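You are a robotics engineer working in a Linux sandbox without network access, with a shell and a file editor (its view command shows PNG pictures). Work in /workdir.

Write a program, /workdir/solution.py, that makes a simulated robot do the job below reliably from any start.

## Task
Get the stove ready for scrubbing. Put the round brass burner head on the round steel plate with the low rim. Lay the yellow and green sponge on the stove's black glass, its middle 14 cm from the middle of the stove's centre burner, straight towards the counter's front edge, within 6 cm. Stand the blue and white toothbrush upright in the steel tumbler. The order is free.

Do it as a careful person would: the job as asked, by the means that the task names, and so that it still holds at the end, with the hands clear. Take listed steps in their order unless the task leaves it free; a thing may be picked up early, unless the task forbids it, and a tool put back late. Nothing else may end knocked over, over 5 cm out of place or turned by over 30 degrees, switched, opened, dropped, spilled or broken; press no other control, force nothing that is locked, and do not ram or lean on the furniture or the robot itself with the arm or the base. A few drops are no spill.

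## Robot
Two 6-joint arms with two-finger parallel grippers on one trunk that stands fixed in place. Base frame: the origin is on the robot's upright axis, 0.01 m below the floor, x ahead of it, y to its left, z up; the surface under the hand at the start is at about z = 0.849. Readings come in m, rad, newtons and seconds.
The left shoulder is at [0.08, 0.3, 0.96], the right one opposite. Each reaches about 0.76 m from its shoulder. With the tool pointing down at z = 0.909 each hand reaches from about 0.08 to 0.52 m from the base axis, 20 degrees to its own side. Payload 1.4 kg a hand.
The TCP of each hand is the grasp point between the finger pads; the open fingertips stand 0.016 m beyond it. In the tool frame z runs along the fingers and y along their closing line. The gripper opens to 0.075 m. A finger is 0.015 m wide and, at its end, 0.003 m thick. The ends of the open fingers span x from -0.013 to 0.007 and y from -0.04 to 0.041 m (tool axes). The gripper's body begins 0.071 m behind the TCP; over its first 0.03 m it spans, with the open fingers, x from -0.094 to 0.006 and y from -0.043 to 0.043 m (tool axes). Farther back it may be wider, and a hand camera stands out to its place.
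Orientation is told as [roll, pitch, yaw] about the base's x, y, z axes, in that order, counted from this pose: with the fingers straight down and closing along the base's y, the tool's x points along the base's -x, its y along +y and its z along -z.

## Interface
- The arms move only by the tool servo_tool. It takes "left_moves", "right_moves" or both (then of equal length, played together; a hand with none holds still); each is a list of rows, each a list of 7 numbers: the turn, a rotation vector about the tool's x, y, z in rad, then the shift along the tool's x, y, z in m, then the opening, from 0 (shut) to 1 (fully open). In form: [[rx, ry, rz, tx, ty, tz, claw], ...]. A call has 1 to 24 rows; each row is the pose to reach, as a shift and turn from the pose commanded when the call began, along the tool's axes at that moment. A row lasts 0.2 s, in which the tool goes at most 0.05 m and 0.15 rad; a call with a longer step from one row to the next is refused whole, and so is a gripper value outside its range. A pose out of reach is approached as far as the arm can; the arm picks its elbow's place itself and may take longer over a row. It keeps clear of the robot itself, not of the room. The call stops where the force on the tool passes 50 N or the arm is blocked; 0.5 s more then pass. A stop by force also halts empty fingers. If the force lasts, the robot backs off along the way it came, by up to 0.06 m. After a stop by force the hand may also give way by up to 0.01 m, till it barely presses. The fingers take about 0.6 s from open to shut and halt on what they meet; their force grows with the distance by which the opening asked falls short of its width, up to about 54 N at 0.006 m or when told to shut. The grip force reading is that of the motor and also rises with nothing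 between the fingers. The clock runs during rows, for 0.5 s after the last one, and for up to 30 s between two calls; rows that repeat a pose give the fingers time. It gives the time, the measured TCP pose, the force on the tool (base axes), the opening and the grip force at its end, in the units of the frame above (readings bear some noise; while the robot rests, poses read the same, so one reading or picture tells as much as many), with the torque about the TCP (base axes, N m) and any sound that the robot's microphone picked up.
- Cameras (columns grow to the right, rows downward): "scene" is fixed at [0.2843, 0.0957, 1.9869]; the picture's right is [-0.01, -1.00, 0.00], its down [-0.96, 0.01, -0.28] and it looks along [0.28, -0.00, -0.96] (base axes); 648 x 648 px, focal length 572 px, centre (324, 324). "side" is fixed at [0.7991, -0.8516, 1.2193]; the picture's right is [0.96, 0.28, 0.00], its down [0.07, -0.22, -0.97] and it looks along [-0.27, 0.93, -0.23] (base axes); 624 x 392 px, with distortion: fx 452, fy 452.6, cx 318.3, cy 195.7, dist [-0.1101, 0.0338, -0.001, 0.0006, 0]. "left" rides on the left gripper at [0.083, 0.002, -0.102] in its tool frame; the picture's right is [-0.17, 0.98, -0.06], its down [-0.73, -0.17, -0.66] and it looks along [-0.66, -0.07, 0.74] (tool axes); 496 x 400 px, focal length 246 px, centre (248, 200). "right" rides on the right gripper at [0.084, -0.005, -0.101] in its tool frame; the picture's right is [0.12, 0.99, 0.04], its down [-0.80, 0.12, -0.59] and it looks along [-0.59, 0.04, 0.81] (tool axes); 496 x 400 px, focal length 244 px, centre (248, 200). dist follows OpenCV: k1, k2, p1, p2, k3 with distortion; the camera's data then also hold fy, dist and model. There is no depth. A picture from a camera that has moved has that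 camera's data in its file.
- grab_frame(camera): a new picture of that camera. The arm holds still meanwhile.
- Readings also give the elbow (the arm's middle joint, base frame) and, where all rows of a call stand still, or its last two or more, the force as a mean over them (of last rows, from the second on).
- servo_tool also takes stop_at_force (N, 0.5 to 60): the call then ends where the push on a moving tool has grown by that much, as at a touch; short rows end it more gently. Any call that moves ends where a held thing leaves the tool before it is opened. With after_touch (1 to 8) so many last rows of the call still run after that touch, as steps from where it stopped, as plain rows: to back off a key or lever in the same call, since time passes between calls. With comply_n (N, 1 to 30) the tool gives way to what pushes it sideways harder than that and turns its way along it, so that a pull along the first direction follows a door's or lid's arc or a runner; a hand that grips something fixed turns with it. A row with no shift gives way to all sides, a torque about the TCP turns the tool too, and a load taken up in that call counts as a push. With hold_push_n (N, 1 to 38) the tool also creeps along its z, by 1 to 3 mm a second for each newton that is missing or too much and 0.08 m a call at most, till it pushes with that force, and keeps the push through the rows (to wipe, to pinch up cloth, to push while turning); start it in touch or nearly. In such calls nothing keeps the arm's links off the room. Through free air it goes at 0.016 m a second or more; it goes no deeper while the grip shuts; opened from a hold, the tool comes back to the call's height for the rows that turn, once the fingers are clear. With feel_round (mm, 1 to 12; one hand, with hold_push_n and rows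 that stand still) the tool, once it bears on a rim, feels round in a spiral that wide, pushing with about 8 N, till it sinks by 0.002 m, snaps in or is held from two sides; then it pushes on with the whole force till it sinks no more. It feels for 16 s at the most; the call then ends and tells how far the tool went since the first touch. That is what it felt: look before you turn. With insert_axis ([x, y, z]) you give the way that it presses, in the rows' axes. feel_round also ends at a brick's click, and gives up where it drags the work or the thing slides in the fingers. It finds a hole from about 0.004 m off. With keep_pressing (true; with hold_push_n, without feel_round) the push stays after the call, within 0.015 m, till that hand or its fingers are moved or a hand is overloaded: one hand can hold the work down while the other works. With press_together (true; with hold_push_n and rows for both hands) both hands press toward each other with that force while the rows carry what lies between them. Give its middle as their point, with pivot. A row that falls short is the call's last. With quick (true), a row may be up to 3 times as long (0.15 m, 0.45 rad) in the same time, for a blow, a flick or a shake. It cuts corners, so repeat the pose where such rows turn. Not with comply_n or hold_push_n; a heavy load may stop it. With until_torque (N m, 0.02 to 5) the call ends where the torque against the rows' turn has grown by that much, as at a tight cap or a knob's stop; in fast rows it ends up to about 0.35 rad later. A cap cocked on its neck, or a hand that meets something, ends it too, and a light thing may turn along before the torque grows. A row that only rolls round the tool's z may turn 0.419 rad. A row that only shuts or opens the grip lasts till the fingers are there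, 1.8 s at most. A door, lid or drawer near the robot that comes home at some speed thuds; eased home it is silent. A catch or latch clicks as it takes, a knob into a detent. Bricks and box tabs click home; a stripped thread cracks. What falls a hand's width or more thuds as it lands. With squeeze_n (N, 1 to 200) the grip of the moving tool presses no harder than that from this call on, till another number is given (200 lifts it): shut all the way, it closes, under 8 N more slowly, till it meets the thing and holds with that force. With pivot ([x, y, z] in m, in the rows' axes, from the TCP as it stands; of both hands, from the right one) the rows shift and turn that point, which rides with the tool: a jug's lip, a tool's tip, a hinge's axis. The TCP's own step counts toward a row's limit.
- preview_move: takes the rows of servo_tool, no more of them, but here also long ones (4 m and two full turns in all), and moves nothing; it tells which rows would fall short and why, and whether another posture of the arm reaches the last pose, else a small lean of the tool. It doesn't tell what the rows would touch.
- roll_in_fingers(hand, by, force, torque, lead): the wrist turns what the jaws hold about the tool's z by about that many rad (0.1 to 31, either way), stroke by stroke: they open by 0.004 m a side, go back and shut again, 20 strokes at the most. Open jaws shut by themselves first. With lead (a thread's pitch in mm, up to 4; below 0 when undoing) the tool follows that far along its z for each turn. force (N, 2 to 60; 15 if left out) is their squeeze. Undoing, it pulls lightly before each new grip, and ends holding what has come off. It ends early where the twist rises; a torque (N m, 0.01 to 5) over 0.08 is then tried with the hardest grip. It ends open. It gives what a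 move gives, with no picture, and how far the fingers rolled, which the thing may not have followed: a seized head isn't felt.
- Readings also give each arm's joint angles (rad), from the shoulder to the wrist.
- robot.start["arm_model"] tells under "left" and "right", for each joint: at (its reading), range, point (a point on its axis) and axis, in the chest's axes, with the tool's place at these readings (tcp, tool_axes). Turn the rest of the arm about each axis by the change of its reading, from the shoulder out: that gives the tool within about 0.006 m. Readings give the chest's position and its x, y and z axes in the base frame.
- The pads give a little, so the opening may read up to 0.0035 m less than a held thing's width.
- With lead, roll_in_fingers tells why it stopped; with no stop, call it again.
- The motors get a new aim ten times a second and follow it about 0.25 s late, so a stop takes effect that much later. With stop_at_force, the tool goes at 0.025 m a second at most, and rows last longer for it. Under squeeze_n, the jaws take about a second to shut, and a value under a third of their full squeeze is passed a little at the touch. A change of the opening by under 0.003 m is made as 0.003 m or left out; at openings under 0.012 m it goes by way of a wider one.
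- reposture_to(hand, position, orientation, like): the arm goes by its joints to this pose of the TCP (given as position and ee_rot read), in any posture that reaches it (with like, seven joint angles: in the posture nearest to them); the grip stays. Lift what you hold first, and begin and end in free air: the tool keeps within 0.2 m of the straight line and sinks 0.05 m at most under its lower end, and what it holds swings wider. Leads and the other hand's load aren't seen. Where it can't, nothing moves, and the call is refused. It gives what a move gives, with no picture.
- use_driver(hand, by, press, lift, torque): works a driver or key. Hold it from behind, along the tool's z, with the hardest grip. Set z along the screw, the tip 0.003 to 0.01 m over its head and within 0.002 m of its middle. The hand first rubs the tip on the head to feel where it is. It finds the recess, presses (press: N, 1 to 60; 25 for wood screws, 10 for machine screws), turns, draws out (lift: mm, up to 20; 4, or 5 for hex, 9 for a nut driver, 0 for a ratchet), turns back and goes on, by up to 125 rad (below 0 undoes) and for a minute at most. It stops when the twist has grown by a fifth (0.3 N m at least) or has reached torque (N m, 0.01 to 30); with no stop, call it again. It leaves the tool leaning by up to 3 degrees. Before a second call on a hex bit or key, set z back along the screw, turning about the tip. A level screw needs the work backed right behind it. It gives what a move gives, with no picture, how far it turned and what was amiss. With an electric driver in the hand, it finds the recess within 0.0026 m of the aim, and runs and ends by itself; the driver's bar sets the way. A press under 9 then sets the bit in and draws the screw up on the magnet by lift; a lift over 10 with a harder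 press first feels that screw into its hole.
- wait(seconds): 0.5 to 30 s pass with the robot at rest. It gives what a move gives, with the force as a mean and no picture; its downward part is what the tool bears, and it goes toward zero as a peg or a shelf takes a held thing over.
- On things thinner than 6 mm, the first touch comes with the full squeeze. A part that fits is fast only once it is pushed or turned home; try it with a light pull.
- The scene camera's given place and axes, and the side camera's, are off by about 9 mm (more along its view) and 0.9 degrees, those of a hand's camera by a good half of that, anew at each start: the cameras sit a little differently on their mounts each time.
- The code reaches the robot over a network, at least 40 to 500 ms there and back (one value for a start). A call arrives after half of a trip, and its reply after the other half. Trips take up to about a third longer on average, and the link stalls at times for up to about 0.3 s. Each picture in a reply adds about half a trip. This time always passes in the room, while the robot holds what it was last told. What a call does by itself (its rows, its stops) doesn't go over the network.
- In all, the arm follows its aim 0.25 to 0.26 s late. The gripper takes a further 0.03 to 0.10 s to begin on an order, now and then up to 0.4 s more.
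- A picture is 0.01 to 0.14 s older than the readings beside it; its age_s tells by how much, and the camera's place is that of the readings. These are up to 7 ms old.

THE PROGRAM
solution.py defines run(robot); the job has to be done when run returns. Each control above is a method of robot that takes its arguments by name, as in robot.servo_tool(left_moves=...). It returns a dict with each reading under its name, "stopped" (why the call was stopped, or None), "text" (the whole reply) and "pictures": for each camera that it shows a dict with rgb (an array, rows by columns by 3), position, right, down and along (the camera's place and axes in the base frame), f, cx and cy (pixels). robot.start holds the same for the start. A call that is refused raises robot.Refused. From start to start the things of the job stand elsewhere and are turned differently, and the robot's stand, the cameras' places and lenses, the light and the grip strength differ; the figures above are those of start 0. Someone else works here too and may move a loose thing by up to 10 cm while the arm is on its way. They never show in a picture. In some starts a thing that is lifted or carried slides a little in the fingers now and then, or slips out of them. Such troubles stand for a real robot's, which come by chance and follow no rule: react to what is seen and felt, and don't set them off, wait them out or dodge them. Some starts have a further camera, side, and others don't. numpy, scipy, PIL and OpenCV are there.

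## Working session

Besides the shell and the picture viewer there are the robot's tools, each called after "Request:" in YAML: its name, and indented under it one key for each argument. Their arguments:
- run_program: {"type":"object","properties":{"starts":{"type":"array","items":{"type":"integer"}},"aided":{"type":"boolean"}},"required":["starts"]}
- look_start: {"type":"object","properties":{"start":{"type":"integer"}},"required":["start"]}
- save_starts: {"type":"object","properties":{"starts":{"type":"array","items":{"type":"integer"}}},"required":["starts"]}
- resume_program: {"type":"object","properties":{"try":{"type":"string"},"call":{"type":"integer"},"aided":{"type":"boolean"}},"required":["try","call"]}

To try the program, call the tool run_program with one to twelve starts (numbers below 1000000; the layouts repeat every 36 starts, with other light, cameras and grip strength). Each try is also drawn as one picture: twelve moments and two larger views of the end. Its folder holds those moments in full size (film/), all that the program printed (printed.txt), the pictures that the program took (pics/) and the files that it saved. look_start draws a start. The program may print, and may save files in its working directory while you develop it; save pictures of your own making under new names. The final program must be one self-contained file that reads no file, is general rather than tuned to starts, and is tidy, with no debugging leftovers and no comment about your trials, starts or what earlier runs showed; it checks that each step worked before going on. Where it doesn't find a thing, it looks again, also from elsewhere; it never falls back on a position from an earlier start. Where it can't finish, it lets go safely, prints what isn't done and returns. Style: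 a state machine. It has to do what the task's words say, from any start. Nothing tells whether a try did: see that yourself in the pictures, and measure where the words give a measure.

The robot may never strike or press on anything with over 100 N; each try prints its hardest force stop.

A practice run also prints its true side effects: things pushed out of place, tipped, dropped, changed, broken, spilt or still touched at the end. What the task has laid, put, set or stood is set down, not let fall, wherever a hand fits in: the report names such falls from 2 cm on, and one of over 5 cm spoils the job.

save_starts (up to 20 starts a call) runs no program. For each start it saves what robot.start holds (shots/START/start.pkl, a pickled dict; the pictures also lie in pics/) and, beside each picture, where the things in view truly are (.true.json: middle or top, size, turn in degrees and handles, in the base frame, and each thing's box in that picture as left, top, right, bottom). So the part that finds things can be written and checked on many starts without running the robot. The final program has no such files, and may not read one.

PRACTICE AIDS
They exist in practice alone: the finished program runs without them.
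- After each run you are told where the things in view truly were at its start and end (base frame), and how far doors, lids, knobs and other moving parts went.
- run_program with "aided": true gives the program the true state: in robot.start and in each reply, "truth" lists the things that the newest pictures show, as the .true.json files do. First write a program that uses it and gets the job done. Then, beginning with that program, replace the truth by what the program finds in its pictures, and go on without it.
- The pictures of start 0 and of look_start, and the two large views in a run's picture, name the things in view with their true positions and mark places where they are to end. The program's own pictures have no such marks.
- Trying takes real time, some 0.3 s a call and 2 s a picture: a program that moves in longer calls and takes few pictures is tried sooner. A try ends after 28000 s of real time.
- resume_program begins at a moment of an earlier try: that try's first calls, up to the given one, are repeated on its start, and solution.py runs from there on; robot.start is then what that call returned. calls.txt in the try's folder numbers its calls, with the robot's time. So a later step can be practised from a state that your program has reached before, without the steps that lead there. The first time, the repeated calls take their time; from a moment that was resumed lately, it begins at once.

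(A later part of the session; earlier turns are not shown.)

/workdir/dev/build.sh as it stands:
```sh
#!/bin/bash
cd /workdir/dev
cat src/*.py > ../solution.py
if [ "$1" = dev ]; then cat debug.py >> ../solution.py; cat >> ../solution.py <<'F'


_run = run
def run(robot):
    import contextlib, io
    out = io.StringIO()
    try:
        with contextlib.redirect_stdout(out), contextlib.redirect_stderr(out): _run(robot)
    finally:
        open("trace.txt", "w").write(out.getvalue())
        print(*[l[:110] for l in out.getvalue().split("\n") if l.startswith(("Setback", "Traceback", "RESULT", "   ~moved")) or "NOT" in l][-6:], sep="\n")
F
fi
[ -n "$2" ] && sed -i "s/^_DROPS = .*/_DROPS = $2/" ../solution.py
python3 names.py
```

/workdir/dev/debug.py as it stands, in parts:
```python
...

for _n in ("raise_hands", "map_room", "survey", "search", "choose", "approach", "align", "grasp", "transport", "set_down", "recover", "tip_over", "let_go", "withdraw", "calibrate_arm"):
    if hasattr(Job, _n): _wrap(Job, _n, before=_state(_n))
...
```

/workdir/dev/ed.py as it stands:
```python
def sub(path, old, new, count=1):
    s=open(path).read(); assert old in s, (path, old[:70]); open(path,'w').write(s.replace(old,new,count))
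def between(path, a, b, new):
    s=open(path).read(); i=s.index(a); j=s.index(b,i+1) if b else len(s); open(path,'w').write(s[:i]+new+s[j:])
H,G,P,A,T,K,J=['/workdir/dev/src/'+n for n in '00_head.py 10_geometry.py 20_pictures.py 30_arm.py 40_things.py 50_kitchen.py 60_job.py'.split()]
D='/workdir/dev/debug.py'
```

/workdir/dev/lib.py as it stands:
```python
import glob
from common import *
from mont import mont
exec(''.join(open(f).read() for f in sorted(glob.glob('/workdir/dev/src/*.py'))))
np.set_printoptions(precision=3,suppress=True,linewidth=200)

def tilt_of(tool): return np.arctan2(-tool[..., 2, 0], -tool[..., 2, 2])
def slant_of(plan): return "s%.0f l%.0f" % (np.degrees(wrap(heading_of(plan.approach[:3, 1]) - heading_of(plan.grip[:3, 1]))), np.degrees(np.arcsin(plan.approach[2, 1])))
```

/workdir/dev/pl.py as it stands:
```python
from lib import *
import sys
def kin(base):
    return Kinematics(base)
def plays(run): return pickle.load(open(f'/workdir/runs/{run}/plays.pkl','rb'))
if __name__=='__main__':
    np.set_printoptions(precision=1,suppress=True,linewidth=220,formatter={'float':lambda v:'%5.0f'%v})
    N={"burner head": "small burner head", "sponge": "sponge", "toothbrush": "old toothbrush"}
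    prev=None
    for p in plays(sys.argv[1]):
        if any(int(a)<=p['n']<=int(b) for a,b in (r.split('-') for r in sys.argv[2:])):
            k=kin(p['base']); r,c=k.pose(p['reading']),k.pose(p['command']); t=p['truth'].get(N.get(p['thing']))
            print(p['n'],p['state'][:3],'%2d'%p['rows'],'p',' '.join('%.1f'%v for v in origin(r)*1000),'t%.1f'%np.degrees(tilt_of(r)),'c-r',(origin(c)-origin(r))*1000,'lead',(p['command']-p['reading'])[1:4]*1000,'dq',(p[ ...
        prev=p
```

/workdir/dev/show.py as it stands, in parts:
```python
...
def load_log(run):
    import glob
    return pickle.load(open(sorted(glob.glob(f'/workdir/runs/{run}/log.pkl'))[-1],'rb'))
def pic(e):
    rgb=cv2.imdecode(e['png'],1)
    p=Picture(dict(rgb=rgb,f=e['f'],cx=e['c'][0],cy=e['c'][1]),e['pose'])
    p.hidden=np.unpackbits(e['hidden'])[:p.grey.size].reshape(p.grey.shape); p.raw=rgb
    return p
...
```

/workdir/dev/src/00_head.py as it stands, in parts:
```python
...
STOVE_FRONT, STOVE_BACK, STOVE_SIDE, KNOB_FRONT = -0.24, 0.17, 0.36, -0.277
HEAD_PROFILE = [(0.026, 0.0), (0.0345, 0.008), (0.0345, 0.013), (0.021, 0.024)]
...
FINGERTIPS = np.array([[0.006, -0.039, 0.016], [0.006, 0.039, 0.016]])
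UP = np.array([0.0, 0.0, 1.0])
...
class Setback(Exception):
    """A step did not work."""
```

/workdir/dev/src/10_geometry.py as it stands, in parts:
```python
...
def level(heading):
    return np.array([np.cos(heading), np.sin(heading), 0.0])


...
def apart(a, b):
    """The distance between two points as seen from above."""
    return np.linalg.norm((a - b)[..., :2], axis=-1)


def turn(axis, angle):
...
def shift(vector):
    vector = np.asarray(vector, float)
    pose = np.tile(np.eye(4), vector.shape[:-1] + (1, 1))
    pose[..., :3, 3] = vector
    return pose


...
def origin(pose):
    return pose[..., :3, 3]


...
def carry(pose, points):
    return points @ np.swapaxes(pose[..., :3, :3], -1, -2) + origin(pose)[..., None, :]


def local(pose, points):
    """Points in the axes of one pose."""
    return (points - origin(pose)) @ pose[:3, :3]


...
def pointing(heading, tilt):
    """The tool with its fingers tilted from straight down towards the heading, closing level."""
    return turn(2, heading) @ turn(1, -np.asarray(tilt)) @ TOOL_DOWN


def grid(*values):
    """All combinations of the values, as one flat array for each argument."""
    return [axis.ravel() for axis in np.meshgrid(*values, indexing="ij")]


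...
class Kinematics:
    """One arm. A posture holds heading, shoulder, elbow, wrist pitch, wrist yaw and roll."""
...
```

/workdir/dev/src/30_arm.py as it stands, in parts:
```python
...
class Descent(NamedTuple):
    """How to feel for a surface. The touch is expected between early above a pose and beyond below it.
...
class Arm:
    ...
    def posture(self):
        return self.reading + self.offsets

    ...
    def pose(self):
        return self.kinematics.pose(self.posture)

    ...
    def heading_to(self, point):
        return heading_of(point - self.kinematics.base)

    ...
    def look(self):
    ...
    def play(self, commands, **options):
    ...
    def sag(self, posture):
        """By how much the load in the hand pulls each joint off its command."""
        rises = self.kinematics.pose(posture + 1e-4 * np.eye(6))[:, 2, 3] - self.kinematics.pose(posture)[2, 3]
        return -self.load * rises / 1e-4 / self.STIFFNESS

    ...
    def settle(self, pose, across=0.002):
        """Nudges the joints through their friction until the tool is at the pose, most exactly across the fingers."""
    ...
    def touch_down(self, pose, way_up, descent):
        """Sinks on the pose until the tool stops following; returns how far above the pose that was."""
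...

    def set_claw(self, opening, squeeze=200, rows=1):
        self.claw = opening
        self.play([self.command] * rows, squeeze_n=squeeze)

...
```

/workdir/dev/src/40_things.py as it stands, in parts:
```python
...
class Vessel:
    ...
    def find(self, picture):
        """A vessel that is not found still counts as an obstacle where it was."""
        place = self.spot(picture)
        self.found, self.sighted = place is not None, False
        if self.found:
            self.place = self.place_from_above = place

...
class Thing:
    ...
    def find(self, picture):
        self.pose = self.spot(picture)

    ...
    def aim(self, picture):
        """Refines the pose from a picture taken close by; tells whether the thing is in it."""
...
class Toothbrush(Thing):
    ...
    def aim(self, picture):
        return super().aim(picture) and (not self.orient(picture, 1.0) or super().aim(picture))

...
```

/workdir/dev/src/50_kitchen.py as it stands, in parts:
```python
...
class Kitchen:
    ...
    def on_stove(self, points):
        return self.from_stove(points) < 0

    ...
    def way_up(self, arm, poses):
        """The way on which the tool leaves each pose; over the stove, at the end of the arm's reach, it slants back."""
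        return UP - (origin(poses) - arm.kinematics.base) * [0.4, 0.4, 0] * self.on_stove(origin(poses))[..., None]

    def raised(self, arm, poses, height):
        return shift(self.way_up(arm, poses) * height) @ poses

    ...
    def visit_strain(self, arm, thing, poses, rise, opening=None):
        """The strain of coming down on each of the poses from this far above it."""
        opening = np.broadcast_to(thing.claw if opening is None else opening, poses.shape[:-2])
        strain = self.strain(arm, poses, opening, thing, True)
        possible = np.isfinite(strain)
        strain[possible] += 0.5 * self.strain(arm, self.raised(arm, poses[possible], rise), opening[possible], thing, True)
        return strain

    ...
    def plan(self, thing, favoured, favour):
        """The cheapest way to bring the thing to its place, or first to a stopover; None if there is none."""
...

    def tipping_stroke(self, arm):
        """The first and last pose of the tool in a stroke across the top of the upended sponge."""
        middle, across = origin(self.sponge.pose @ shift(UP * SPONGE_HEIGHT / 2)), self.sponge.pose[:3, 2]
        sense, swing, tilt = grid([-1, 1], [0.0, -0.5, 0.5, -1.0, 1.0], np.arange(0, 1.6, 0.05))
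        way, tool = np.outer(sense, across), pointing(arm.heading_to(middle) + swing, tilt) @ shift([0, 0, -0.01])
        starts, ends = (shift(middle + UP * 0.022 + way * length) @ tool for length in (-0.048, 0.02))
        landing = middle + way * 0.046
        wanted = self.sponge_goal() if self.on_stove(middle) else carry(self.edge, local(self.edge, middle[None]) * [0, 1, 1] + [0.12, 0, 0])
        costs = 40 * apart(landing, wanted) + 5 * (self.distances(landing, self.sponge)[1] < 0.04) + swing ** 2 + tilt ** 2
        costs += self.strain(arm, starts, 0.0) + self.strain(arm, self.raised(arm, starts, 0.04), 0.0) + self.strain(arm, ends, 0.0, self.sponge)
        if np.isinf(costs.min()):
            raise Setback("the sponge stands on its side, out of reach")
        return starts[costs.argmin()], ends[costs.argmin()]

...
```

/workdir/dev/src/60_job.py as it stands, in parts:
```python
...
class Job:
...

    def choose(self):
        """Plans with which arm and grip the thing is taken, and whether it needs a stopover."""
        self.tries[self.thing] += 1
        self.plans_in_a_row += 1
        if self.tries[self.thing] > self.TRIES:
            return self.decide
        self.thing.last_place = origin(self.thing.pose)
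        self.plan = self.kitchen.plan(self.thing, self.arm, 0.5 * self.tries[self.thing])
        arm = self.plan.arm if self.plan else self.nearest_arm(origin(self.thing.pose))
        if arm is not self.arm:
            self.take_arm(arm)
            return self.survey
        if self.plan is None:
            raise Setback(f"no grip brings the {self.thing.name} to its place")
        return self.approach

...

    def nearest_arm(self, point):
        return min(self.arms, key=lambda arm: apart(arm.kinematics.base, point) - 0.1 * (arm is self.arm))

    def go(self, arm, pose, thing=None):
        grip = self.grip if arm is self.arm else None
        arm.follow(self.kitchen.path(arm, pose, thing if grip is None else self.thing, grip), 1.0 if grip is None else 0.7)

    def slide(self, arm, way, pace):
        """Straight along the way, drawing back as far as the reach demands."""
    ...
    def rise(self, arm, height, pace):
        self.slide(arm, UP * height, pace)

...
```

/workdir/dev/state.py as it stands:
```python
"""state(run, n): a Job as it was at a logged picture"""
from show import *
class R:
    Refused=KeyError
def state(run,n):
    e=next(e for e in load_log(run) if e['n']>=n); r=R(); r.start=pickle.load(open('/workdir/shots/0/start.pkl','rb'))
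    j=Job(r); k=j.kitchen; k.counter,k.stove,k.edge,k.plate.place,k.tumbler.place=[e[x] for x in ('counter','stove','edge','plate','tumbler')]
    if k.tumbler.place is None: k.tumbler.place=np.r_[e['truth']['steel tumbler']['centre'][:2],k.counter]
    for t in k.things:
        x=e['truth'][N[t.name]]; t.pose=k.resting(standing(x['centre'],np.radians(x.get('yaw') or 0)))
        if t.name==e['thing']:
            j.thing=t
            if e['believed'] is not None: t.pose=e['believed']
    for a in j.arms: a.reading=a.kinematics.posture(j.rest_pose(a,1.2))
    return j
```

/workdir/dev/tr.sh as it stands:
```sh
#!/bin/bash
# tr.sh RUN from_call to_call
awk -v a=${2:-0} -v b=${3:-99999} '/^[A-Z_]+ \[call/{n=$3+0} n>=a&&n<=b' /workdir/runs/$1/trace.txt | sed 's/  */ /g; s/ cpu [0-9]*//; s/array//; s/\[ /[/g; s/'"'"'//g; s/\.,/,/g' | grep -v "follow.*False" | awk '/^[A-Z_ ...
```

Request:
run_program:
  starts: [58,59,61,65,37,38,39,41,42,43]
  aided: true

```text
start 58: the program ran to its end; ended at 360 s after 188 calls; force stops 0; side effects: none; picture: runs/022_start58/film.png
truly, at the start (base frame, m): small burner head middle [0.723, 0.121, 0.948], turned -85.0 degrees; steel plate middle [0.509, -0.065, 0.849], turned -72.0 degrees; sponge middle [0.436, 0.167, 0.852]; gas stove middle [0.878, 0.136, 0.893], turned -85.0 degrees; old toothbrush middle [0.512, -0.399, 0.844], turned 13.0 degrees; steel tumbler middle [0.513, -0.323, 0.882], turned -172.0 degrees; large burner knob middle [0.655, 0.179, 0.896], turned to 0.0 degrees (shut 0.0, open 170.0); small burner knob middle [0.661, 0.113, 0.896], turned to 0.0 degrees (shut 0.0, open 170.0); medium burner knob middle [0.667, 0.048, 0.896], turned to 0.0 degrees (shut 0.0, open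 170.0); large burner drip tray middle [0.776, 0.369, 0.934], turned -85.0 degrees; top stove unit pan drawer middle [0.637, -0.009, 0.716], slid to 0.0 (shut 0.0, open 0.475); right vessel cupboard door middle [0.406, 0.406, 0.451], turned to 0.0 degrees (shut 0.0, open 108.0)
truly, at the end (base frame, m): small burner head middle [0.499, -0.056, 0.852], turned -110.0 degrees; steel plate middle [0.509, -0.065, 0.849], turned -72.0 degrees; sponge middle [0.753, 0.131, 0.952]; gas stove middle [0.878, 0.136, 0.893], turned -85.0 degrees; old toothbrush middle [0.534, -0.325, 0.926], turned 2.0 degrees; steel tumbler middle [0.512, -0.323, 0.882], turned -172.0 degrees
truly, parts that move: large burner knob turns from 0 (shut) to 170 (open) degrees: 0 at the start, 0 to 0 on the way, 0 at the end; small burner knob turns from 0 (shut) to 170 (open) degrees: 0 at the start, 0 to 0 on the way, 0 at the end; medium burner knob turns from 0 (shut) to 170 (open) degrees: 0 at the start, 0 to 0 on the way, 0 at the end; top stove unit pan drawer slides from 0 (shut) to 475 (open) mm: 0 at the start, 0 to 0 on the way, 0 at the end; right vessel cupboard door turns from 0 (shut) to 108 (open) degrees: 0 at the start, 0 to 0 on the way, 0 at the end; middle stove unit pan drawer slides from 0 (shut) to 475 (open) mm: 0 at the start, 0 to 0 on the way, 0 at the end
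   ~moved steel tumbler [0.513, -0.323, 0.882] [0.509, -0.317, 0.885] call 126
   ~moved steel tumbler [0.509, -0.317, 0.885] [0.513, -0.323, 0.882] call 127
Setback: the fingers missed the toothbrush
RESULT head 13 z3 t0 | sponge 19 b159 z116 | brush 22 z90 t62 tumbler t0 | tries 2 1 4

start 59: the program ran to its end; ended at 258 s after 168 calls; force stops 0; side effects: none; picture: runs/022_start59/film.png
truly, at the start (base frame, m): small burner head middle [0.731, 0.207, 0.952], turned -83.0 degrees; steel plate middle [0.44, -0.001, 0.853], turned -99.0 degrees; sponge middle [0.492, 0.237, 0.857]; gas stove middle [0.885, 0.227, 0.897], turned -83.0 degrees; old toothbrush middle [0.366, -0.234, 0.849], turned 90.0 degrees; steel tumbler middle [0.492, -0.247, 0.887], turned 60.0 degrees; large burner knob middle [0.661, 0.263, 0.9], turned to 0.0 degrees (shut 0.0, open 170.0); small burner knob middle [0.669, 0.197, 0.9], turned to 0.0 degrees (shut 0.0, open 170.0); medium burner knob middle [0.677, 0.132, 0.9], turned to 0.0 degrees (shut 0.0, open 170.0); top stove unit pan drawer middle [0.564, 0.065, 0.721], slid to 0.0 (shut 0.0, open 0.475); large burner drip tray middle [0.776, 0.456, 0.939], turned -83.0 degrees
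truly, at the end (base frame, m): small burner head middle [0.426, 0.006, 0.856], turned -114.0 degrees; steel plate middle [0.44, -0.001, 0.853], turned -99.0 degrees; sponge middle [0.773, 0.227, 0.957]; gas stove middle [0.885, 0.227, 0.897], turned -83.0 degrees; old toothbrush middle [0.472, -0.201, 0.931], turned -27.0 degrees; steel tumbler middle [0.451, -0.193, 0.887], turned 59.0 degrees
truly, parts that move: large burner knob turns from 0 (shut) to 170 (open) degrees: 0 at the start, 0 to 0 on the way, 0 at the end; small burner knob turns from 0 (shut) to 170 (open) degrees: 0 at the start, 0 to 0 on the way, 0 at the end; medium burner knob turns from 0 (shut) to 170 (open) degrees: 0 at the start, 0 to 0 on the way, 0 at the end; top stove unit pan drawer slides from 0 (shut) to 475 (open) mm: 0 at the start, 0 to 0 on the way, 0 at the end; middle stove unit pan drawer slides from 0 (shut) to 475 (open) mm: 0 at the start, 0 to 0 on the way, 0 at the end
   ~moved steel tumbler [0.492, -0.247, 0.887] [0.45, -0.194, 0.887] call 124
RESULT head 16 z3 t0 | sponge 7 b146 z117 | brush 22 z91 t66 tumbler t0 | tries 2 1 3

start 61: the program ran to its end; ended at 245 s after 166 calls; force stops 0; side effects: none; picture: runs/022_start61/film.png
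truly, at the start (base frame, m): small burner head middle [0.787, 0.287, 0.96], turned -82.0 degrees; steel plate middle [0.522, 0.053, 0.861], turned 24.0 degrees; sponge middle [0.597, 0.351, 0.864]; gas stove middle [0.94, 0.31, 0.905], turned -82.0 degrees; old toothbrush middle [0.494, -0.259, 0.856], turned 154.0 degrees; steel tumbler middle [0.539, -0.168, 0.894], turned -85.0 degrees; large burner knob middle [0.715, 0.342, 0.908], turned to 0.0 degrees (shut 0.0, open 170.0); small burner knob middle [0.724, 0.276, 0.908], turned to 0.0 degrees (shut 0.0, open 170.0); medium burner knob middle [0.733, 0.211, 0.908], turned to 0.0 degrees (shut 0.0, open 170.0); top stove unit pan drawer middle [0.659, 0.129, 0.728], slid to 0.0 (shut 0.0, open 0.475); pan support middle [0.744, -0.577, 0.874], turned -42.0 degrees
truly, at the end (base frame, m): small burner head middle [0.484, 0.053, 0.864], turned -91.0 degrees; steel plate middle [0.522, 0.053, 0.861], turned 24.0 degrees; sponge middle [0.819, 0.308, 0.964]; gas stove middle [0.94, 0.31, 0.905], turned -82.0 degrees; old toothbrush middle [0.563, -0.161, 0.938], turned 15.0 degrees; steel tumbler middle [0.542, -0.167, 0.894], turned -85.0 degrees
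truly, parts that move: large burner knob turns from 0 (shut) to 170 (open) degrees: 0 at the start, 0 to 0 on the way, 0 at the end; small burner knob turns from 0 (shut) to 170 (open) degrees: 0 at the start, 0 to 0 on the way, 0 at the end; medium burner knob turns from 0 (shut) to 170 (open) degrees: 0 at the start, 0 to 0 on the way, 0 at the end; top stove unit pan drawer slides from 0 (shut) to 475 (open) mm: 0 at the start, 0 to 0 on the way, 0 at the end; middle stove unit pan drawer slides from 0 (shut) to 475 (open) mm: 0 at the start, 0 to 0 on the way, 0 at the end
RESULT head 38 z3 t0 | sponge 15 b155 z116 | brush 22 z90 t62 tumbler t0 | tries 3 1 2

start 65: the program ran to its end; ended at 418 s after 245 calls; force stops 0; side effects: none; picture: runs/022_start65/film.png
truly, at the start (base frame, m): small burner head middle [0.734, 0.021, 0.947], turned -94.0 degrees; steel plate middle [0.484, -0.164, 0.848], turned -169.0 degrees; sponge middle [0.601, 0.052, 0.851]; gas stove middle [0.889, 0.011, 0.892], turned -94.0 degrees; old toothbrush middle [0.404, -0.435, 0.843], turned -5.0 degrees; steel tumbler middle [0.573, -0.447, 0.881], turned 27.0 degrees; top stove unit pan drawer middle [0.612, -0.105, 0.715], slid to 0.0 (shut 0.0, open 0.475); large burner knob middle [0.676, 0.09, 0.894], turned to 0.0 degrees (shut 0.0, open 170.0); medium burner knob middle [0.666, -0.042, 0.894], turned to 0.0 degrees (shut 0.0, open 170.0); small burner knob middle [0.671, 0.024, 0.894], turned to 0.0 degrees (shut 0.0, open 170.0); medium burner drip tray middle [0.791, -0.227, 0.933], turned -94.0 degrees; large burner drip tray middle [0.827, 0.257, 0.933], turned -94.0 degrees; right vessel cupboard door middle [0.446, 0.34, 0.45],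 turned to 0.0 degrees (shut 0.0, open 108.0)
truly, at the end (base frame, m): small burner head middle [0.779, -0.047, 0.947], turned -93.0 degrees; steel plate middle [0.484, -0.164, 0.848], turned -169.0 degrees; sponge middle [0.772, 0.021, 0.951]; gas stove middle [0.889, 0.011, 0.892], turned -94.0 degrees; old toothbrush middle [0.595, -0.452, 0.933], turned -16.0 degrees; steel tumbler middle [0.573, -0.447, 0.881], turned 27.0 degrees
truly, parts that move: top stove unit pan drawer slides from 0 (shut) to 475 (open) mm: 0 at the start, 0 to 0 on the way, 0 at the end; large burner knob turns from 0 (shut) to 170 (open) degrees: 0 at the start, 0 to 0 on the way, 0 at the end; medium burner knob turns from 0 (shut) to 170 (open) degrees: 0 at the start, 0 to 0 on the way, 0 at the end; small burner knob turns from 0 (shut) to 170 (open) degrees: 0 at the start, 0 to 0 on the way, 0 at the end; right vessel cupboard door turns from 0 (shut) to 108 (open) degrees: 0 at the start, 0 to 0 on the way, 0 at the end
Setback: no grip brings the burner head to its place
Setback: no grip brings the burner head to its place
Setback: no grip brings the burner head to its place
Setback: no grip brings the burner head to its place
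The burner head is NOT on the plate.
RESULT head 317 z99 t0 | sponge 11 b151 z116 | brush 23 z98 t82 tumbler t0 | tries 12 9 2

start 37: the program ran to its end; ended at 292 s after 184 calls; force stops 0; side effects: none; picture: runs/022_start37/film.png
truly, at the start (base frame, m): small burner head middle [0.786, 0.294, 0.961], turned -85.0 degrees; steel plate middle [0.588, 0.078, 0.862], turned 165.0 degrees; sponge middle [0.573, 0.321, 0.865]; gas stove middle [0.94, 0.309, 0.906], turned -85.0 degrees; old toothbrush middle [0.566, -0.264, 0.857], turned 118.0 degrees; steel tumbler middle [0.665, -0.211, 0.895], turned 19.0 degrees; large burner knob middle [0.717, 0.352, 0.909], turned to 0.0 degrees (shut 0.0, open 170.0); small burner knob middle [0.723, 0.286, 0.909], turned to 0.0 degrees (shut 0.0, open 170.0); medium burner knob middle [0.729, 0.22, 0.909], turned to 0.0 degrees (shut 0.0, open 170.0); top stove unit pan drawer middle [0.717, 0.138, 0.729], slid to 0.0 (shut 0.0, open 0.475)
truly, at the end (base frame, m): small burner head middle [0.555, 0.069, 0.865], turned -77.0 degrees; steel plate middle [0.588, 0.078, 0.862], turned 165.0 degrees; sponge middle [0.82, 0.301, 0.965]; gas stove middle [0.94, 0.309, 0.906], turned -85.0 degrees; old toothbrush middle [0.686, -0.204, 0.939], turned 19.0 degrees; steel tumbler middle [0.665, -0.211, 0.895], turned 19.0 degrees
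truly, parts that move: large burner knob turns from 0 (shut) to 170 (open) degrees: 0 at the start, 0 to 0 on the way, 0 at the end; small burner knob turns from 0 (shut) to 170 (open) degrees: 0 at the start, 0 to 0 on the way, 0 at the end; medium burner knob turns from 0 (shut) to 170 (open) degrees: 0 at the start, 0 to 0 on the way, 0 at the end; top stove unit pan drawer slides from 0 (shut) to 475 (open) mm: 0 at the start, 0 to 0 on the way, 0 at the end; middle stove unit pan drawer slides from 0 (shut) to 475 (open) mm: 0 at the start, 0 to 0 on the way, 0 at the end
   ~moved small burner head [0.786, 0.294, 0.961] [0.792, 0.218, 0.961] call 43
RESULT head 34 z3 t0 | sponge 14 b154 z116 | brush 22 z90 t61 tumbler t0 | tries 5 1 2

start 38: the program ran to its end; ended at 367 s after 224 calls; force stops 0; side effects: none; picture: runs/022_start38/film.png
truly, at the start (base frame, m): small burner head middle [0.025, 0.867, 0.946], turned -1.0 degrees; steel plate middle [0.227, 0.604, 0.847], turned 5.0 degrees; sponge middle [-0.001, 0.607, 0.85]; gas stove middle [0.026, 1.022, 0.891], turned -1.0 degrees; old toothbrush middle [0.565, 0.682, 0.842], turned 117.0 degrees; steel tumbler middle [0.466, 0.609, 0.88], turned 3.0 degrees
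truly, at the end (base frame, m): small burner head middle [0.232, 0.607, 0.85], turned -34.0 degrees; steel plate middle [0.227, 0.604, 0.847], turned 5.0 degrees; sponge middle [0.038, 0.899, 0.95]; gas stove middle [0.026, 1.022, 0.891], turned -1.0 degrees; old toothbrush middle [0.565, 0.682, 0.842], turned 117.0 degrees; steel tumbler middle [0.532, 0.599, 0.88], turned 3.0 degrees
truly, parts that move: small burner knob turns from 0 (shut) to 170 (open) degrees: 0 at the start, 0 to 0 on the way, 0 at the end; medium burner knob turns from 0 (shut) to 170 (open) degrees: 0 at the start, 0 to 0 on the way, 0 at the end; large burner knob turns from 0 (shut) to 170 (open) degrees: 0 at the start, 0 to 0 on the way, 0 at the end; top stove unit pan drawer slides from 0 (shut) to 475 (open) mm: 0 at the start, 0 to 0 on the way, 0 at the end; middle stove unit pan drawer slides from 0 (shut) to 475 (open) mm: 0 at the start, 0 to 0 on the way, 0 at the end
Setback: the toothbrush is not where it was seen
Setback: the toothbrush is not where it was seen
Setback: the toothbrush or its place is not to be found
Setback: the toothbrush or its place is not to be found
The toothbrush is NOT upright in the tumbler.
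RESULT head 6 z3 t0 | sponge 18 b157 z116 | brush 89 z8 t0 tumbler t0 | tries 2 1 8

start 39: the program ran to its end; ended at 268 s after 168 calls; force stops 0; side effects: none; picture: runs/022_start39/film.png
truly, at the start (base frame, m): small burner head middle [0.667, 0.308, 0.945], turned -91.0 degrees; steel plate middle [0.43, 0.107, 0.846], turned 167.0 degrees; sponge middle [0.542, 0.34, 0.85]; gas stove middle [0.823, 0.307, 0.89], turned -91.0 degrees; old toothbrush middle [0.402, -0.1, 0.842], turned -169.0 degrees; steel tumbler middle [0.456, -0.2, 0.88], turned 149.0 degrees; small burner knob middle [0.604, 0.307, 0.893], turned to 0.0 degrees (shut 0.0, open 170.0); medium burner knob middle [0.603, 0.241, 0.893], turned to 0.0 degrees (shut 0.0, open 170.0); large burner knob middle [0.605, 0.373, 0.893], turned to 0.0 degrees (shut 0.0, open 170.0); top stove unit pan drawer middle [0.553, 0.175, 0.714], slid to 0.0 (shut 0.0, open 0.475); pan support middle [0.608, -0.518, 0.859], turned -56.0 degrees; pan support middle [0.788, -0.412, 0.859], turned -84.0 degrees; medium burner drip tray middle [0.738, 0.064, 0.932], turned -91.0 degrees; pan support middle [0.819, -0.224, 0.859], turned -83.0 degrees; large burner drip tray middle [0.746, 0.549, 0.932], turned -91.0 degrees
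truly, at the end (base frame, m): small burner head middle [0.418, 0.113, 0.849], turned -122.0 degrees; steel plate middle [0.43, 0.107, 0.846], turned 167.0 degrees; sponge middle [0.705, 0.307, 0.95]; gas stove middle [0.823, 0.307, 0.89], turned -91.0 degrees; old toothbrush middle [0.472, -0.213, 0.924], turned -48.0 degrees; steel tumbler middle [0.456, -0.199, 0.88], turned 149.0 degrees
truly, parts that move: small burner knob turns from 0 (shut) to 170 (open) degrees: 0 at the start, 0 to 0 on the way, 0 at the end; medium burner knob turns from 0 (shut) to 170 (open) degrees: 0 at the start, 0 to 0 on the way, 0 at the end; large burner knob turns from 0 (shut) to 170 (open) degrees: 0 at the start, 0 to 0 on the way, 0 at the end; top stove unit pan drawer slides from 0 (shut) to 475 (open) mm: 0 at the start, 0 to 0 on the way, 0 at the end; middle stove unit pan drawer slides from 0 (shut) to 475 (open) mm: 0 at the start, 0 to 0 on the way, 0 at the end
   ~moved small burner head [0.667, 0.308, 0.945] [0.694, 0.399, 0.945] call 30
Setback: the fingers missed the toothbrush
RESULT head 13 z3 t0 | sponge 12 b152 z117 | brush 21 z91 t63 tumbler t0 | tries 3 1 2

start 41: the program ran to its end; ended at 293 s after 186 calls; force stops 0; side effects: head small tipped; picture: runs/022_start41/film.png
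truly, at the start (base frame, m): small burner head middle [0.691, 0.376, 0.961], turned -95.0 degrees; steel plate middle [0.444, 0.114, 0.862], turned 175.0 degrees; sponge middle [0.456, 0.437, 0.865]; gas stove middle [0.846, 0.364, 0.906], turned -95.0 degrees; old toothbrush middle [0.343, -0.197, 0.857], turned 59.0 degrees; steel tumbler middle [0.483, -0.149, 0.895], turned -77.0 degrees; medium burner knob middle [0.623, 0.313, 0.909], turned to 0.0 degrees (shut 0.0, open 170.0); top stove unit pan drawer middle [0.569, 0.25, 0.729], slid to 0.0 (shut 0.0, open 0.475); small burner knob middle [0.628, 0.379, 0.909], turned to 0.0 degrees (shut 0.0, open 170.0); pan support middle [0.587, -0.479, 0.875], turned -104.0 degrees; large burner knob middle [0.633, 0.444, 0.909], turned to 0.0 degrees (shut 0.0, open 170.0); lighter button middle [0.55, -0.64, 0.86], slid to -0.0 (shut 0.0, open 0.016); medium burner drip tray middle [0.746, 0.127, 0.947], turned -95.0 degrees; gas lighter middle [0.543, -0.734, 0.86], turned -95.0 degrees; middle stove unit pan drawer middle [0.563, 0.25, 0.494], slid to 0.0 (shut 0.0, open 0.475); pan support middle [0.808, -0.165, 0.875], turned -87.0 degrees
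truly, at the end (base frame, m): small burner head middle [0.454, 0.107, 0.865], turned 16.0 degrees; steel plate middle [0.444, 0.114, 0.862], turned 175.0 degrees; sponge middle [0.731, 0.372, 0.965]; gas stove middle [0.846, 0.364, 0.906], turned -95.0 degrees; old toothbrush middle [0.503, -0.14, 0.948], turned 32.0 degrees; steel tumbler middle [0.483, -0.149, 0.895], turned -77.0 degrees
truly, parts that move: medium burner knob turns from 0 (shut) to 170 (open) degrees: 0 at the start, 0 to 0 on the way, 0 at the end; top stove unit pan drawer slides from 0 (shut) to 475 (open) mm: 0 at the start, 0 to 0 on the way, 0 at the end; small burner knob turns from 0 (shut) to 170 (open) degrees: 0 at the start, 0 to 0 on the way, 0 at the end; large burner knob turns from 0 (shut) to 170 (open) degrees: 0 at the start, 0 to 0 on the way, 0 at the end; lighter button slides from 0 (shut) to 16 (open) mm: -0 at the start, -0 to -0 on the way, -0 at the end; middle stove unit pan drawer slides from 0 (shut) to 475 (open) mm: 0 at the start, 0 to 0 on the way, 0 at the end
Setback: the left arm stopped short (stopped in row 12 (left hand): the held thing left the tool; the commande
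RESULT head 12 z3 t180 | sponge 9 b149 z116 | brush 22 z99 t84 tumbler t0 | tries 3 1 2

start 42: the program ran to its end; ended at 370 s after 198 calls; force stops 0; side effects: none; picture: runs/022_start42/film.png
truly, at the start (base frame, m): small burner head middle [0.733, 0.386, 0.962], turned -95.0 degrees; steel plate middle [0.495, 0.203, 0.863], turned -115.0 degrees; sponge middle [0.436, 0.432, 0.866]; gas stove middle [0.888, 0.374, 0.907], turned -95.0 degrees; old toothbrush middle [0.485, -0.134, 0.858], turned -71.0 degrees; steel tumbler middle [0.584, -0.008, 0.896], turned -28.0 degrees; medium burner knob middle [0.664, 0.324, 0.909], turned to 0.0 degrees (shut 0.0, open 170.0); top stove unit pan drawer middle [0.61, 0.261, 0.73], slid to 0.0 (shut 0.0, open 0.475); small burner knob middle [0.67, 0.39, 0.909], turned to 0.0 degrees (shut 0.0, open 170.0); pan support middle [0.631, -0.515, 0.876], turned -106.0 degrees; large burner knob middle [0.676, 0.455, 0.909], turned to 0.0 degrees (shut 0.0, open 170.0); lighter button middle [0.585, -0.628, 0.861], slid to -0.0 (shut 0.0, open 0.016); pan support middle [0.775, -0.347, 0.876], turned -156.0 degrees; gas lighter middle [0.577, -0.723, 0.861], turned -95.0 degrees; medium burner drip tray middle [0.787, 0.138, 0.948], turned -95.0 degrees
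truly, at the end (base frame, m): small burner head middle [0.453, 0.205, 0.866], turned -123.0 degrees; steel plate middle [0.495, 0.203, 0.863], turned -115.0 degrees; sponge middle [0.765, 0.385, 0.966]; gas stove middle [0.888, 0.374, 0.907], turned -95.0 degrees; old toothbrush middle [0.604, 0.005, 0.948], turned 36.0 degrees; steel tumbler middle [0.586, -0.007, 0.896], turned -28.0 degrees
truly, parts that move: medium burner knob turns from 0 (shut) to 170 (open) degrees: 0 at the start, 0 to 0 on the way, 0 at the end; top stove unit pan drawer slides from 0 (shut) to 475 (open) mm: 0 at the start, 0 to 0 on the way, 0 at the end; small burner knob turns from 0 (shut) to 170 (open) degrees: 0 at the start, 0 to 0 on the way, 0 at the end; large burner knob turns from 0 (shut) to 170 (open) degrees: 0 at the start, 0 to 0 on the way, 0 at the end; lighter button slides from 0 (shut) to 16 (open) mm: -0 at the start, -0 to -0 on the way, -0 at the end; middle stove unit pan drawer slides from 0 (shut) to 475 (open) mm: 0 at the start, 0 to 0 on the way, 0 at the end
RESULT head 42 z3 t0 | sponge 18 b157 z116 | brush 22 z98 t83 tumbler t0 | tries 2 2 2

start 43: the program ran to its end; ended at 225 s after 138 calls; force stops 0; side effects: none; picture: runs/022_start43/film.png
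truly, at the start (base frame, m): small burner head middle [0.592, 0.57, 0.943], turned -83.0 degrees; steel plate middle [0.432, 0.303, 0.844], turned 115.0 degrees; sponge middle [0.454, 0.546, 0.847]; gas stove middle [0.746, 0.59, 0.888], turned -83.0 degrees; old toothbrush middle [0.327, 0.046, 0.84], turned 80.0 degrees; steel tumbler middle [0.46, 0.06, 0.877], turned -10.0 degrees; pan support middle [0.685, -0.228, 0.857], turned -54.0 degrees; large burner knob middle [0.521, 0.626, 0.891], turned to 0.0 degrees (shut 0.0, open 170.0); gas lighter middle [0.668, -0.547, 0.842], turned -83.0 degrees; small burner knob middle [0.529, 0.56, 0.891], turned to 0.0 degrees (shut 0.0, open 170.0); medium burner knob middle [0.537, 0.495, 0.891], turned to 0.0 degrees (shut 0.0, open 170.0); top stove unit pan drawer middle [0.497, 0.422, 0.712], slid to 0.0 (shut 0.0, open 0.475)
truly, at the end (base frame, m): small burner head middle [0.442, 0.3, 0.847], turned -111.0 degrees; steel plate middle [0.432, 0.303, 0.844], turned 115.0 degrees; sponge middle [0.633, 0.572, 0.947]; gas stove middle [0.746, 0.59, 0.888], turned -83.0 degrees; old toothbrush middle [0.477, 0.046, 0.921], turned -45.0 degrees; steel tumbler middle [0.46, 0.06, 0.877], turned -10.0 degrees
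truly, parts that move: large burner knob turns from 0 (shut) to 170 (open) degrees: 0 at the start, 0 to 0 on the way, 0 at the end; small burner knob turns from 0 (shut) to 170 (open) degrees: 0 at the start, 0 to 0 on the way, 0 at the end; medium burner knob turns from 0 (shut) to 170 (open) degrees: 0 at the start, 0 to 0 on the way, 0 at the end; top stove unit pan drawer slides from 0 (shut) to 475 (open) mm: 0 at the start, 0 to 0 on the way, 0 at the end; middle stove unit pan drawer slides from 0 (shut) to 475 (open) mm: 0 at the start, 0 to 0 on the way, 0 at the end
RESULT head 10 z3 t0 | sponge 9 b148 z116 | brush 22 z90 t62 tumbler t0 | tries 2 1 1
```

```bash
cd /workdir/dev; W=150 ./tr.sh 022_start65 28 100 | cut -c1-520 | grep -v "^SURVE\|^RECOV"; echo; W=170 ./tr.sh 022_start38 108 150 | cut -c1-420 | grep -v "^RECOV"
```

```text
CHOOS 28: plan burner head (cost 3.84, left, tilt 69, x -0.009, q, ([-23, 66, 38, 8, 0, 0.]), skew 0 lean 0, stop, None); matches 21 of 7 pictures; calib left [-0. 0.2 0.1 2.9 2. 4.3] mount [-0.8 3.6 -1.5] counter 0.8305 [0.835, 0.949] ties 124 stove [-0.2 -9.2] goal [783.1 10. 930.5] edge -4.5;
CHOOS 48: plan burner head (cost 3.87, left, tilt 69, x -0.009, q, ([-23, 61, 46, 4, -0, -0.]), skew 0 lean 0, stop, None);
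APPRO 48: aim True misfit 0.57 scale 0.999 err [8.7 -8.5 -6.2]; anchor [-6.8 2.2 1.4];
ALIGN 53: ~moved small burner head [0.734, 0.021, 0.947] [0.779, -0.047, 0.947] call 55; settle 2 miss [0.5 -0.5 -1.9]; aim True misfit 1.12 scale 0.999 err [2.1 -5. 0.5];
CHOOS 58: plan burner head None;Setback: no grip brings the burner head to its place;
CHOOS 62: plan burner head None;Setback: no grip brings the burner head to its place;
CHOOS 64: plan burner head None;Setback: no grip brings the burner head to its place;
CHOOS 65: plan sponge (cost 11.25, right, tilt 48, x -0.028, q, ([27, 57, 60, 20, -26, -41.]), skew 0 lean -11, stop, array([426.2, 58. , 853.7])); calib right [0. -0.1 0.3 -0.9 0.1 1.6] mount [6.5 -1.7 -1.7] counter 0.8319 [0.835, 0.949] ties 124 stove [-6.3 -12.9] goal [777.1 7. 931.9] edge -4.;
CHOOS 67: plan sponge (cost 13.30, right, tilt 48, x -0.028, q, ([26, 56, 62, 20, -26, -40.]), skew 0 lean -11, stop, array([430.5, 56.1, 855.1]));
APPRO 67: aim True misfit 0.15 scale 1.030 err [-3.8 -3.1 -0.7];
ALIGN 72: settle 0 miss [0.1 1.2 1.6]; aim True misfit 0.14 scale 1.018 err [1.4 -4.5 0.5];
CHOOS 75: plan sponge (cost 20.27, right, tilt 48, x -0.028, q, ([27, 53, 66, 15, -23, -43.]), skew 0 lean -16, stop, array([430.5, 56.1, 855.1]));
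APPRO 75: aim True misfit 0.08 scale 1.035 err [-1.5 -1.5 0.4];
ALIGN 79: settle 1 miss [-1.7 -0.7 0.7]; aim True misfit 0.12 scale 1.028 err [1.5 -3.3 0.1]; settle 2 miss [-0.8 -1. 0.4]; aim True misfit 0.14 scale 1.009 err [-0.4 -2.7 0.8];
GRASP 86: touch 23.6 miss [17.1 7.9 14.3] z: 885.0/2 883.9/3 882.0/4 882.0/2;Setback: the fingers dont get down beside the sponge;
CHOOS 94: plan sponge (cost 13.32, right, tilt 48, x -0.028, q, ([27, 56, 62, 19, -25, -40.]), skew 0 lean -11, stop, array([430.5, 56.1, 855.1]));
APPRO 94: aim True misfit 0.18 scale 1.035 err [-3.4 -2.5 -0.6];
ALIGN 99: settle 1 miss [4.2 0.5 0.4]; aim True misfit 0.16 scale 1.012 err [0.7 -3.3 0.8];


CHOOS 113: plan toothbrush (cost 17.98, left, tilt 45, x -0.006, q, ([45, 63, 47, 33, 28, 39.]), skew 54 lean 5, stop, array([34.2, 667.4, 854.7]));
APPRO 113: ~moved steel tumbler [0.535, 0.592, 0.883] [0.532, 0.599, 0.88] call 115; aim False misfit 6.60 scale 0.979 err [-10.2 23. -11.5] yaw 7; aim True misfit 1.46 scale 1.011 err [1.2 2. -9.3] yaw 21; aim True misfit 1.55 scale 1.008 err [57.2 -47.9 -7.6] yaw -157; follow 0.125 True [0.66, 0.32]; follow 0.037 True [0.70, 0.40];
CHOOS 119: plan toothbrush None;Setback: no grip brings the toothbrush to its place;
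SURVE 120: found plate [0.4 -8.5] tumbler [-2.6 -7. ] | burner DONE err [2. -8.1 4.2] | sponge DONE err [-0.3 -14.8 5.7] | toothb err [5.1 1.6 5.7] yaw -6;
CHOOS 122: plan toothbrush (cost 29.37, left, tilt 45, x 0.026, q, ([41, 56, 58, 20, -5, -18.]), skew -54 lean -9, stop, array([30.1, 650.1, 854.7]));
APPRO 122: sight True [-11. -5.8] [0.75, 0.33]; aim False misfit 9.46 scale 0.964 err [5.1 1.6 5.7] yaw -6; aim False misfit inf scale nan err [5.1 1.6 5.7] yaw -6;Setback: the toothbrush is not where it was seen;
SURVE 130: found plate [0.4 -8.5] tumbler [-2.6 -7. ] | burner DONE err [2.4 -8.1 4.2] | sponge DONE err [-0.4 -14.8 5.7] | toothb err [5.3 1.1 5.7] yaw -6;
CHOOS 132: plan toothbrush (cost 29.86, left, tilt 45, x 0.026, q, ([41, 56, 58, 20, -5, -18.]), skew -54 lean -9, stop, array([30.1, 650.1, 854.7]));
APPRO 132: sight True [-12.2 -5.8] [0.75, 0.32]; aim False misfit 9.40 scale 0.965 err [5.3 1.1 5.7] yaw -6; aim False misfit inf scale nan err [5.3 1.1 5.7] yaw -6;Setback: the toothbrush is not where it was seen;
SURVE 140: found plate [0.4 -8.5] tumbler [-2.6 -7. ] | burner DONE err [2.1 -8.3 4.2] | sponge DONE err [-0.4 -14.8 5.7] | toothb err [5.3 1.1 5.7] yaw -6;
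CHOOS 142: plan toothbrush (cost 29.86, left, tilt 45, x 0.026, q, ([41, 56, 58, 20, -5, -18.]), skew -54 lean -9, stop, array([30.1, 650.1, 854.7]));
APPRO 142: sight True [-12.2 -7. ] [0.76, 0.33]; aim False misfit 9.70 scale 0.966 err [5.3 1.1 5.7] yaw -6; aim False misfit inf scale nan err [5.3 1.1 5.7] yaw -6;Setback: the toothbrush is not where it was seen;
SURVE 150: found plate [0.4 -8.5] tumbler [-2.6 -7. ] | burner DONE err [2.3 -8. 4.2] | sponge DONE err [-1.1 -14.7 5.7] | toothb err [5.1 1.6 5.7] yaw -6;
```

```bash
cd /workdir/dev; cat slips.py; ls -d ../runs/01[2-9]_* ../runs/02[12]_* | wc -l; python3 slips.py ../runs/01[2-9]_* ../runs/02[12]_* 2>&1 | cut -c1-200 | tail -40; python3 calls.py 022_start41 44 56
```

```text
"""slips.py RUNS: the calls before each loss"""
from pl import *
N={"burner head": "small burner head", "sponge": "sponge", "toothbrush": "old toothbrush"}
np.set_printoptions(formatter={'float':lambda v:'%.0f'%v})
for run in sys.argv[1:]:
    run=run.split('/')[-1]; P=plays(run)
    for i,p in enumerate(P):
        if p['held'] and p['opening']<.002 and P[i-1]['opening']>.002:
            print(run,p['thing'])
            for q in P[i-4:i+1]:
                tool=Kinematics(q['true_base']).pose(q['reading']+q['offsets']); t=q['truth'][N[p['thing']]]
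                print('  ',q['n'],q['state'][:3],q['rows'],origin(tool)*1000,'t%.0f'%np.degrees(tilt_of(tool)),'o%.1f g%.0f'%(q['opening']*1000,q['grip']),np.array(t['centre'])*1000,t.get('tilt'))
61
012_start2 burner head
   46 gra 1 [24 859 956] t39 o75.1 g0 [25 867 946] 0
   47 gra 1 [23 859 955] t39 o74.9 g0 [25 867 946] 0
   48 gra 1 [23 859 955] t39 o74.9 g0 [25 867 946] 0
   49 gra 3 [23 864 955] t41 o67.7 g41 [22 872 946] 1
   51 rec 6 [23 868 994] t43 o0.0 g1 [22 870 946] 0
012_start2 toothbrush
   144 gra 1 [582 637 854] t46 o52.9 g1 [565 682 842] 0
   145 gra 1 [582 637 853] t46 o52.9 g1 [565 682 842] 0
   146 gra 3 [587 640 853] t47 o13.9 g37 [605 690 843] 21
   147 gra 5 [585 639 876] t46 o13.9 g36 [602 690 862] 22
   150 rec 6 [345 752 1035] t37 o0.0 g3 [450 766 842] 11
Traceback (most recent call last):
  File "/workdir/dev/slips.py", line 6, in <module>
    run=run.split('/')[-1]; P=plays(run)
                              ~~~~~^^^^^
  File "/workdir/dev/pl.py", line 5, in plays
    def plays(run): return pickle.load(open(f'/workdir/runs/{run}/plays.pkl','rb'))
                                       ~~~~^^^^^^^^^^^^^^^^^^^^^^^^^^^^^^^^^^^^^^^
FileNotFoundError: [Errno 2] No such file or directory: '/workdir/runs/013_start9/plays.pkl'
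44 gra [693 374 965] t51 o75 g0 [691 376 961] 0 [949 973] 
45 gra [696 374 964] t52 o75 g0 [691 376 961] 0 [949 973] 
46 gra [699 375 964] t53 o75 g0 [691 376 961] 0 [949 973] 
47 gra [699 375 965] t53 o75 g0 [691 376 961] 0 [949 973] 
48 gra [699 374 965] t52 o67 g42 [691 376 961] 0 [949 973] 
49 gra [696 374 989] t51 o67 g41 [688 376 983] 1 [971 996] 
51 rec [549 230 990] t48 o0 g3 [585 297 861] 180 [849 873] 
52 rec [549 231 1026] t47 o0 g2 [585 297 861] 180 [849 873] 
54 sur [165 562 1057] t17 o0 g2 [585 297 861] 180 [849 873] 
56 app [165 561 1058] t17 o75 g0 [585 297 861] 180 [849 873] 
```

```bash
cd /workdir/dev; cat > slips2.py <<'E'
from pl import *
import glob
N={"burner head": "small burner head", "sponge": "sponge", "toothbrush": "old toothbrush"}
np.set_printoptions(formatter={'float':lambda v:'%.0f'%v}); n=0
for run in sorted(sys.argv[1:]):
    run=run.split('/')[-1]
    try: P=plays(run)
    except Exception: continue
    n+=1
    for i,p in enumerate(P):
        if p['held'] and p['opening']<.0025 and P[i-1]['opening']>.0025:
            q=P[i-1]; T=[Kinematics(x['true_base']).pose(x['reading']+x['offsets']) for x in (q,p)]; t=P[min(i+1,len(P)-1)]['truth'][N[p['thing']]]
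            g=max(k for k in range(i) if not P[k]['held'])
            print(run,p['thing'][:6],q['state'][:3],'dt%.1f'%(p['t']-P[g]['t']),origin(T[0])*1000,origin(T[1])*1000,'g%.0f'%q['grip'],np.array(t['centre'])*1000,t.get('tilt'))
print(n)
E
python3 slips2.py ../runs/01[3-9]_* ../runs/02[12]_*; echo test drops; python3 slips2.py ../runs/020_* | grep -v toothb
```

```text
016_start22 toothb gra dt1.9 [548 -393 856] [547 -391 879] g12 [512 -385 844] 0
016_start24 toothb gra dt4.3 [446 -95 864] [445 -96 890] g12 [429 -131 856] 11
016_start9 toothb gra dt3.9 [451 -165 860] [450 -163 885] g10 [459 -125 852] 11
018_start20 burner gra dt3.7 [748 460 951] [751 461 991] g40 [746 461 951] 0
018_start21 burner gra dt7.1 [698 380 999] [623 296 1019] g40 [560 333 875] 41
018_start22 toothb gra dt9.5 [548 -386 887] [592 -345 1094] g8 [651 -343 844] 11
018_start23 burner gra dt7.6 [728 207 988] [650 142 999] g41 [518 213 861] 21
018_start23 toothb gra dt7.5 [362 -195 885] [433 -195 1007] g5 [424 -169 866] 19
019_start25 toothb set dt26.6 [555 -167 986] [555 -166 984] g8 [543 -147 938] 62
019_start34 burner gra dt4.9 [639 -286 951] [642 -285 988] g41 [630 -285 947] 0
021_start44 toothb gra dt6.3 [521 -391 873] [522 -389 960] g11 [539 -364 842] 0
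022_start41 burner gra dt8.8 [696 374 989] [549 230 990] g41 [585 297 861] 180
50
test drops
020_start0 burner tra dt8.5 [602 91 970] [603 90 976] g0 [553 36 865] 0
020_start0 sponge tra dt10.2 [716 230 1019] [716 230 1019] g0 [758 230 966] None
020_start16 burner tra dt8.0 [740 153 975] [741 153 981] g0 [730 154 944] 0
020_start16 sponge tra dt12.3 [625 218 992] [625 218 992] g0 [541 200 848] None
020_start4 burner tra dt7.9 [699 251 1000] [701 251 1003] g0 [618 294 857] 137
020_start4 sponge tra dt9.0 [706 255 995] [706 255 995] g0 [742 259 949] None
020_start8 burner tra dt7.9 [685 192 1015] [686 191 1023] g0 [422 199 854] 21
020_start8 sponge tra dt10.1 [686 281 1017] [686 281 1017] g0 [708 281 950] None
4
```

```bash
cd /workdir/dev; python3 - <<'E'
from ed import *
sub(K,'''    def tipping_stroke(self, arm):''','''    def fingertip_on_head(self, arm):
        """(cost, opening, pose of the tool) for putting the lower fingertip of the rolled hand on the burner head."""
        top = origin(self.head.pose) + UP * HEAD_PROFILE[-1][1]
        heading = arm.heading_to(top)
        short, opening, swing, tilt, roll = grid([0.002, 0.01], [0.0, 0.03, 0.06], [0.0, -0.4, 0.4],
                                                 np.arange(0.5, 1.31, 0.05), [-1.57, -1.2, 1.2, 1.57])
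        tip = np.c_[0 * roll, -np.sign(roll) * (opening / 2 + 0.003), 0 * roll + FINGERTIPS[0, 2]]
        poses = shift(top - np.outer(short, level(heading))) @ pointing(heading + swing, tilt) @ turn(2, roll) @ shift(-tip)
        costs = self.visit_strain(arm, self.head, poses, 0.02, opening) + 100 * short + swing ** 2 + tilt ** 2
        return costs.min(), opening[costs.argmin()], poses[costs.argmin()]

    def tipping_stroke(self, arm):''')
sub(A,'''    def set_claw(self,''','''    def bear_down(self, force):
        """Presses down on what the fingers touch with this force, in the same posture."""
        before, self.load = self.sag(self.posture), -force
        self.play(np.linspace(self.command, self.command + before - self.sag(self.posture), 6)[1:])

    def set_claw(self,''')
sub(J,'''    def choose(self):''','''    def drag(self):
        """Draws the burner head, which lies where no grip fits, towards the front with a fingertip on its top."""
        arm, head, kitchen = self.arm, self.thing, self.kitchen
        for looks_left in (2, 1, 0):
            cost, opening, pose = kitchen.fingertip_on_head(arm)
            if np.isinf(cost):
                raise Setback("the burner head is out of reach")
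            arm.set_claw(opening)
            self.go(arm, kitchen.raised(arm, pose, 0.02), head)
            arm.settle(kitchen.raised(arm, pose, 0.02), 0.004)
            if looks_left:
                head.aim(arm.look())
        arm.touch_down(pose, kitchen.way_up(arm, pose), Descent(early=0.01, beyond=0.014, firmness=0.007, push=0.007))
        arm.bear_down(5.0)
        length = local(kitchen.stove, origin(head.pose))[0] - STOVE_FRONT - 0.055
        self.slide(arm, -kitchen.stove[:3, 0] * (length if kitchen.on_stove(origin(head.pose)) else 0.06), 0.15)
        arm.bear_down(0.0)
        self.rise(arm, 0.04, 0.4)
        return self.survey

    def choose(self):''')
sub(J,'''        arm = self.plan.arm if self.plan else self.nearest_arm(origin(self.thing.pose))
''','''        arm = self.plan.arm if self.plan else self.nearest_arm(origin(self.thing.pose), 0.005)
''')
sub(J,'''        if self.plan is None:
''','''        if self.plan is None and self.thing is self.kitchen.head:
            return self.drag
        if self.plan is None:
''')
sub(J,'''    def nearest_arm(self, point):
        return min(self.arms, key=lambda arm: apart(arm.kinematics.base, point) - 0.1 * (arm is self.arm))''','''    def nearest_arm(self, point, favour=0.1):
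        return min(self.arms, key=lambda arm: apart(arm.kinematics.base, point) - favour * (arm is self.arm))''')
sub(D,'"tip_over",','"tip_over", "drag",')
E
./build.sh dev; cat > b.py <<'E'
from state import *
j=state('022_start65',61); k=j.kitchen; e=next(e for e in load_log('022_start65') if e['n']>=61); p=pic(e)
for t in (*k.vessels,*k.things): t.find(p)
np.set_printoptions(precision=3,suppress=True,linewidth=200)
h=k.head.pose
for d in (0,0.01,0.02,0.03):
  k.head.pose=shift([d,0,0])@h
  for a in j.arms:
    c,o,P=k.fingertip_on_head(a); print(d,a.hand,'%.3f'%apart(origin(k.head.pose),a.kinematics.base),c,o,np.degrees(a.kinematics.posture(P)).round(),carry(P,np.array([[0,o/2,.016],[0,-o/2,.016]]))[:,2]-h[2,3])
E
python3 b.py
```

```text
0 left 0.802 inf 0.0 [-23.  72.  14.  66.   2. -87.] [0.025 0.025]
0 right 0.760 2.1372502946182474 0.03 [21. 67. 42. -2. 24. 97.] [0.056 0.027]
0.01 left 0.811 inf 0.0 [-22.  72.  14.  66.   2. -87.] [0.025 0.025]
0.01 right 0.770 2.9884633552473705 0.03 [21. 67. 41. -1. 24. 97.] [0.056 0.027]
0.02 left 0.820 inf 0.0 [-22.  72.  14.  66.   2. -87.] [0.025 0.025]
0.02 right 0.779 5.745167763350048 0.0 [21. 71. 37. -1. 25. 97.] [0.027 0.027]
0.03 left 0.829 inf 0.0 [-22.  72.  14.  65.   2. -87.] [0.025 0.025]
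0.03 right 0.789 inf 0.0 [ 22.  71.  14.  66.   2. -87.] [0.025 0.025]
```

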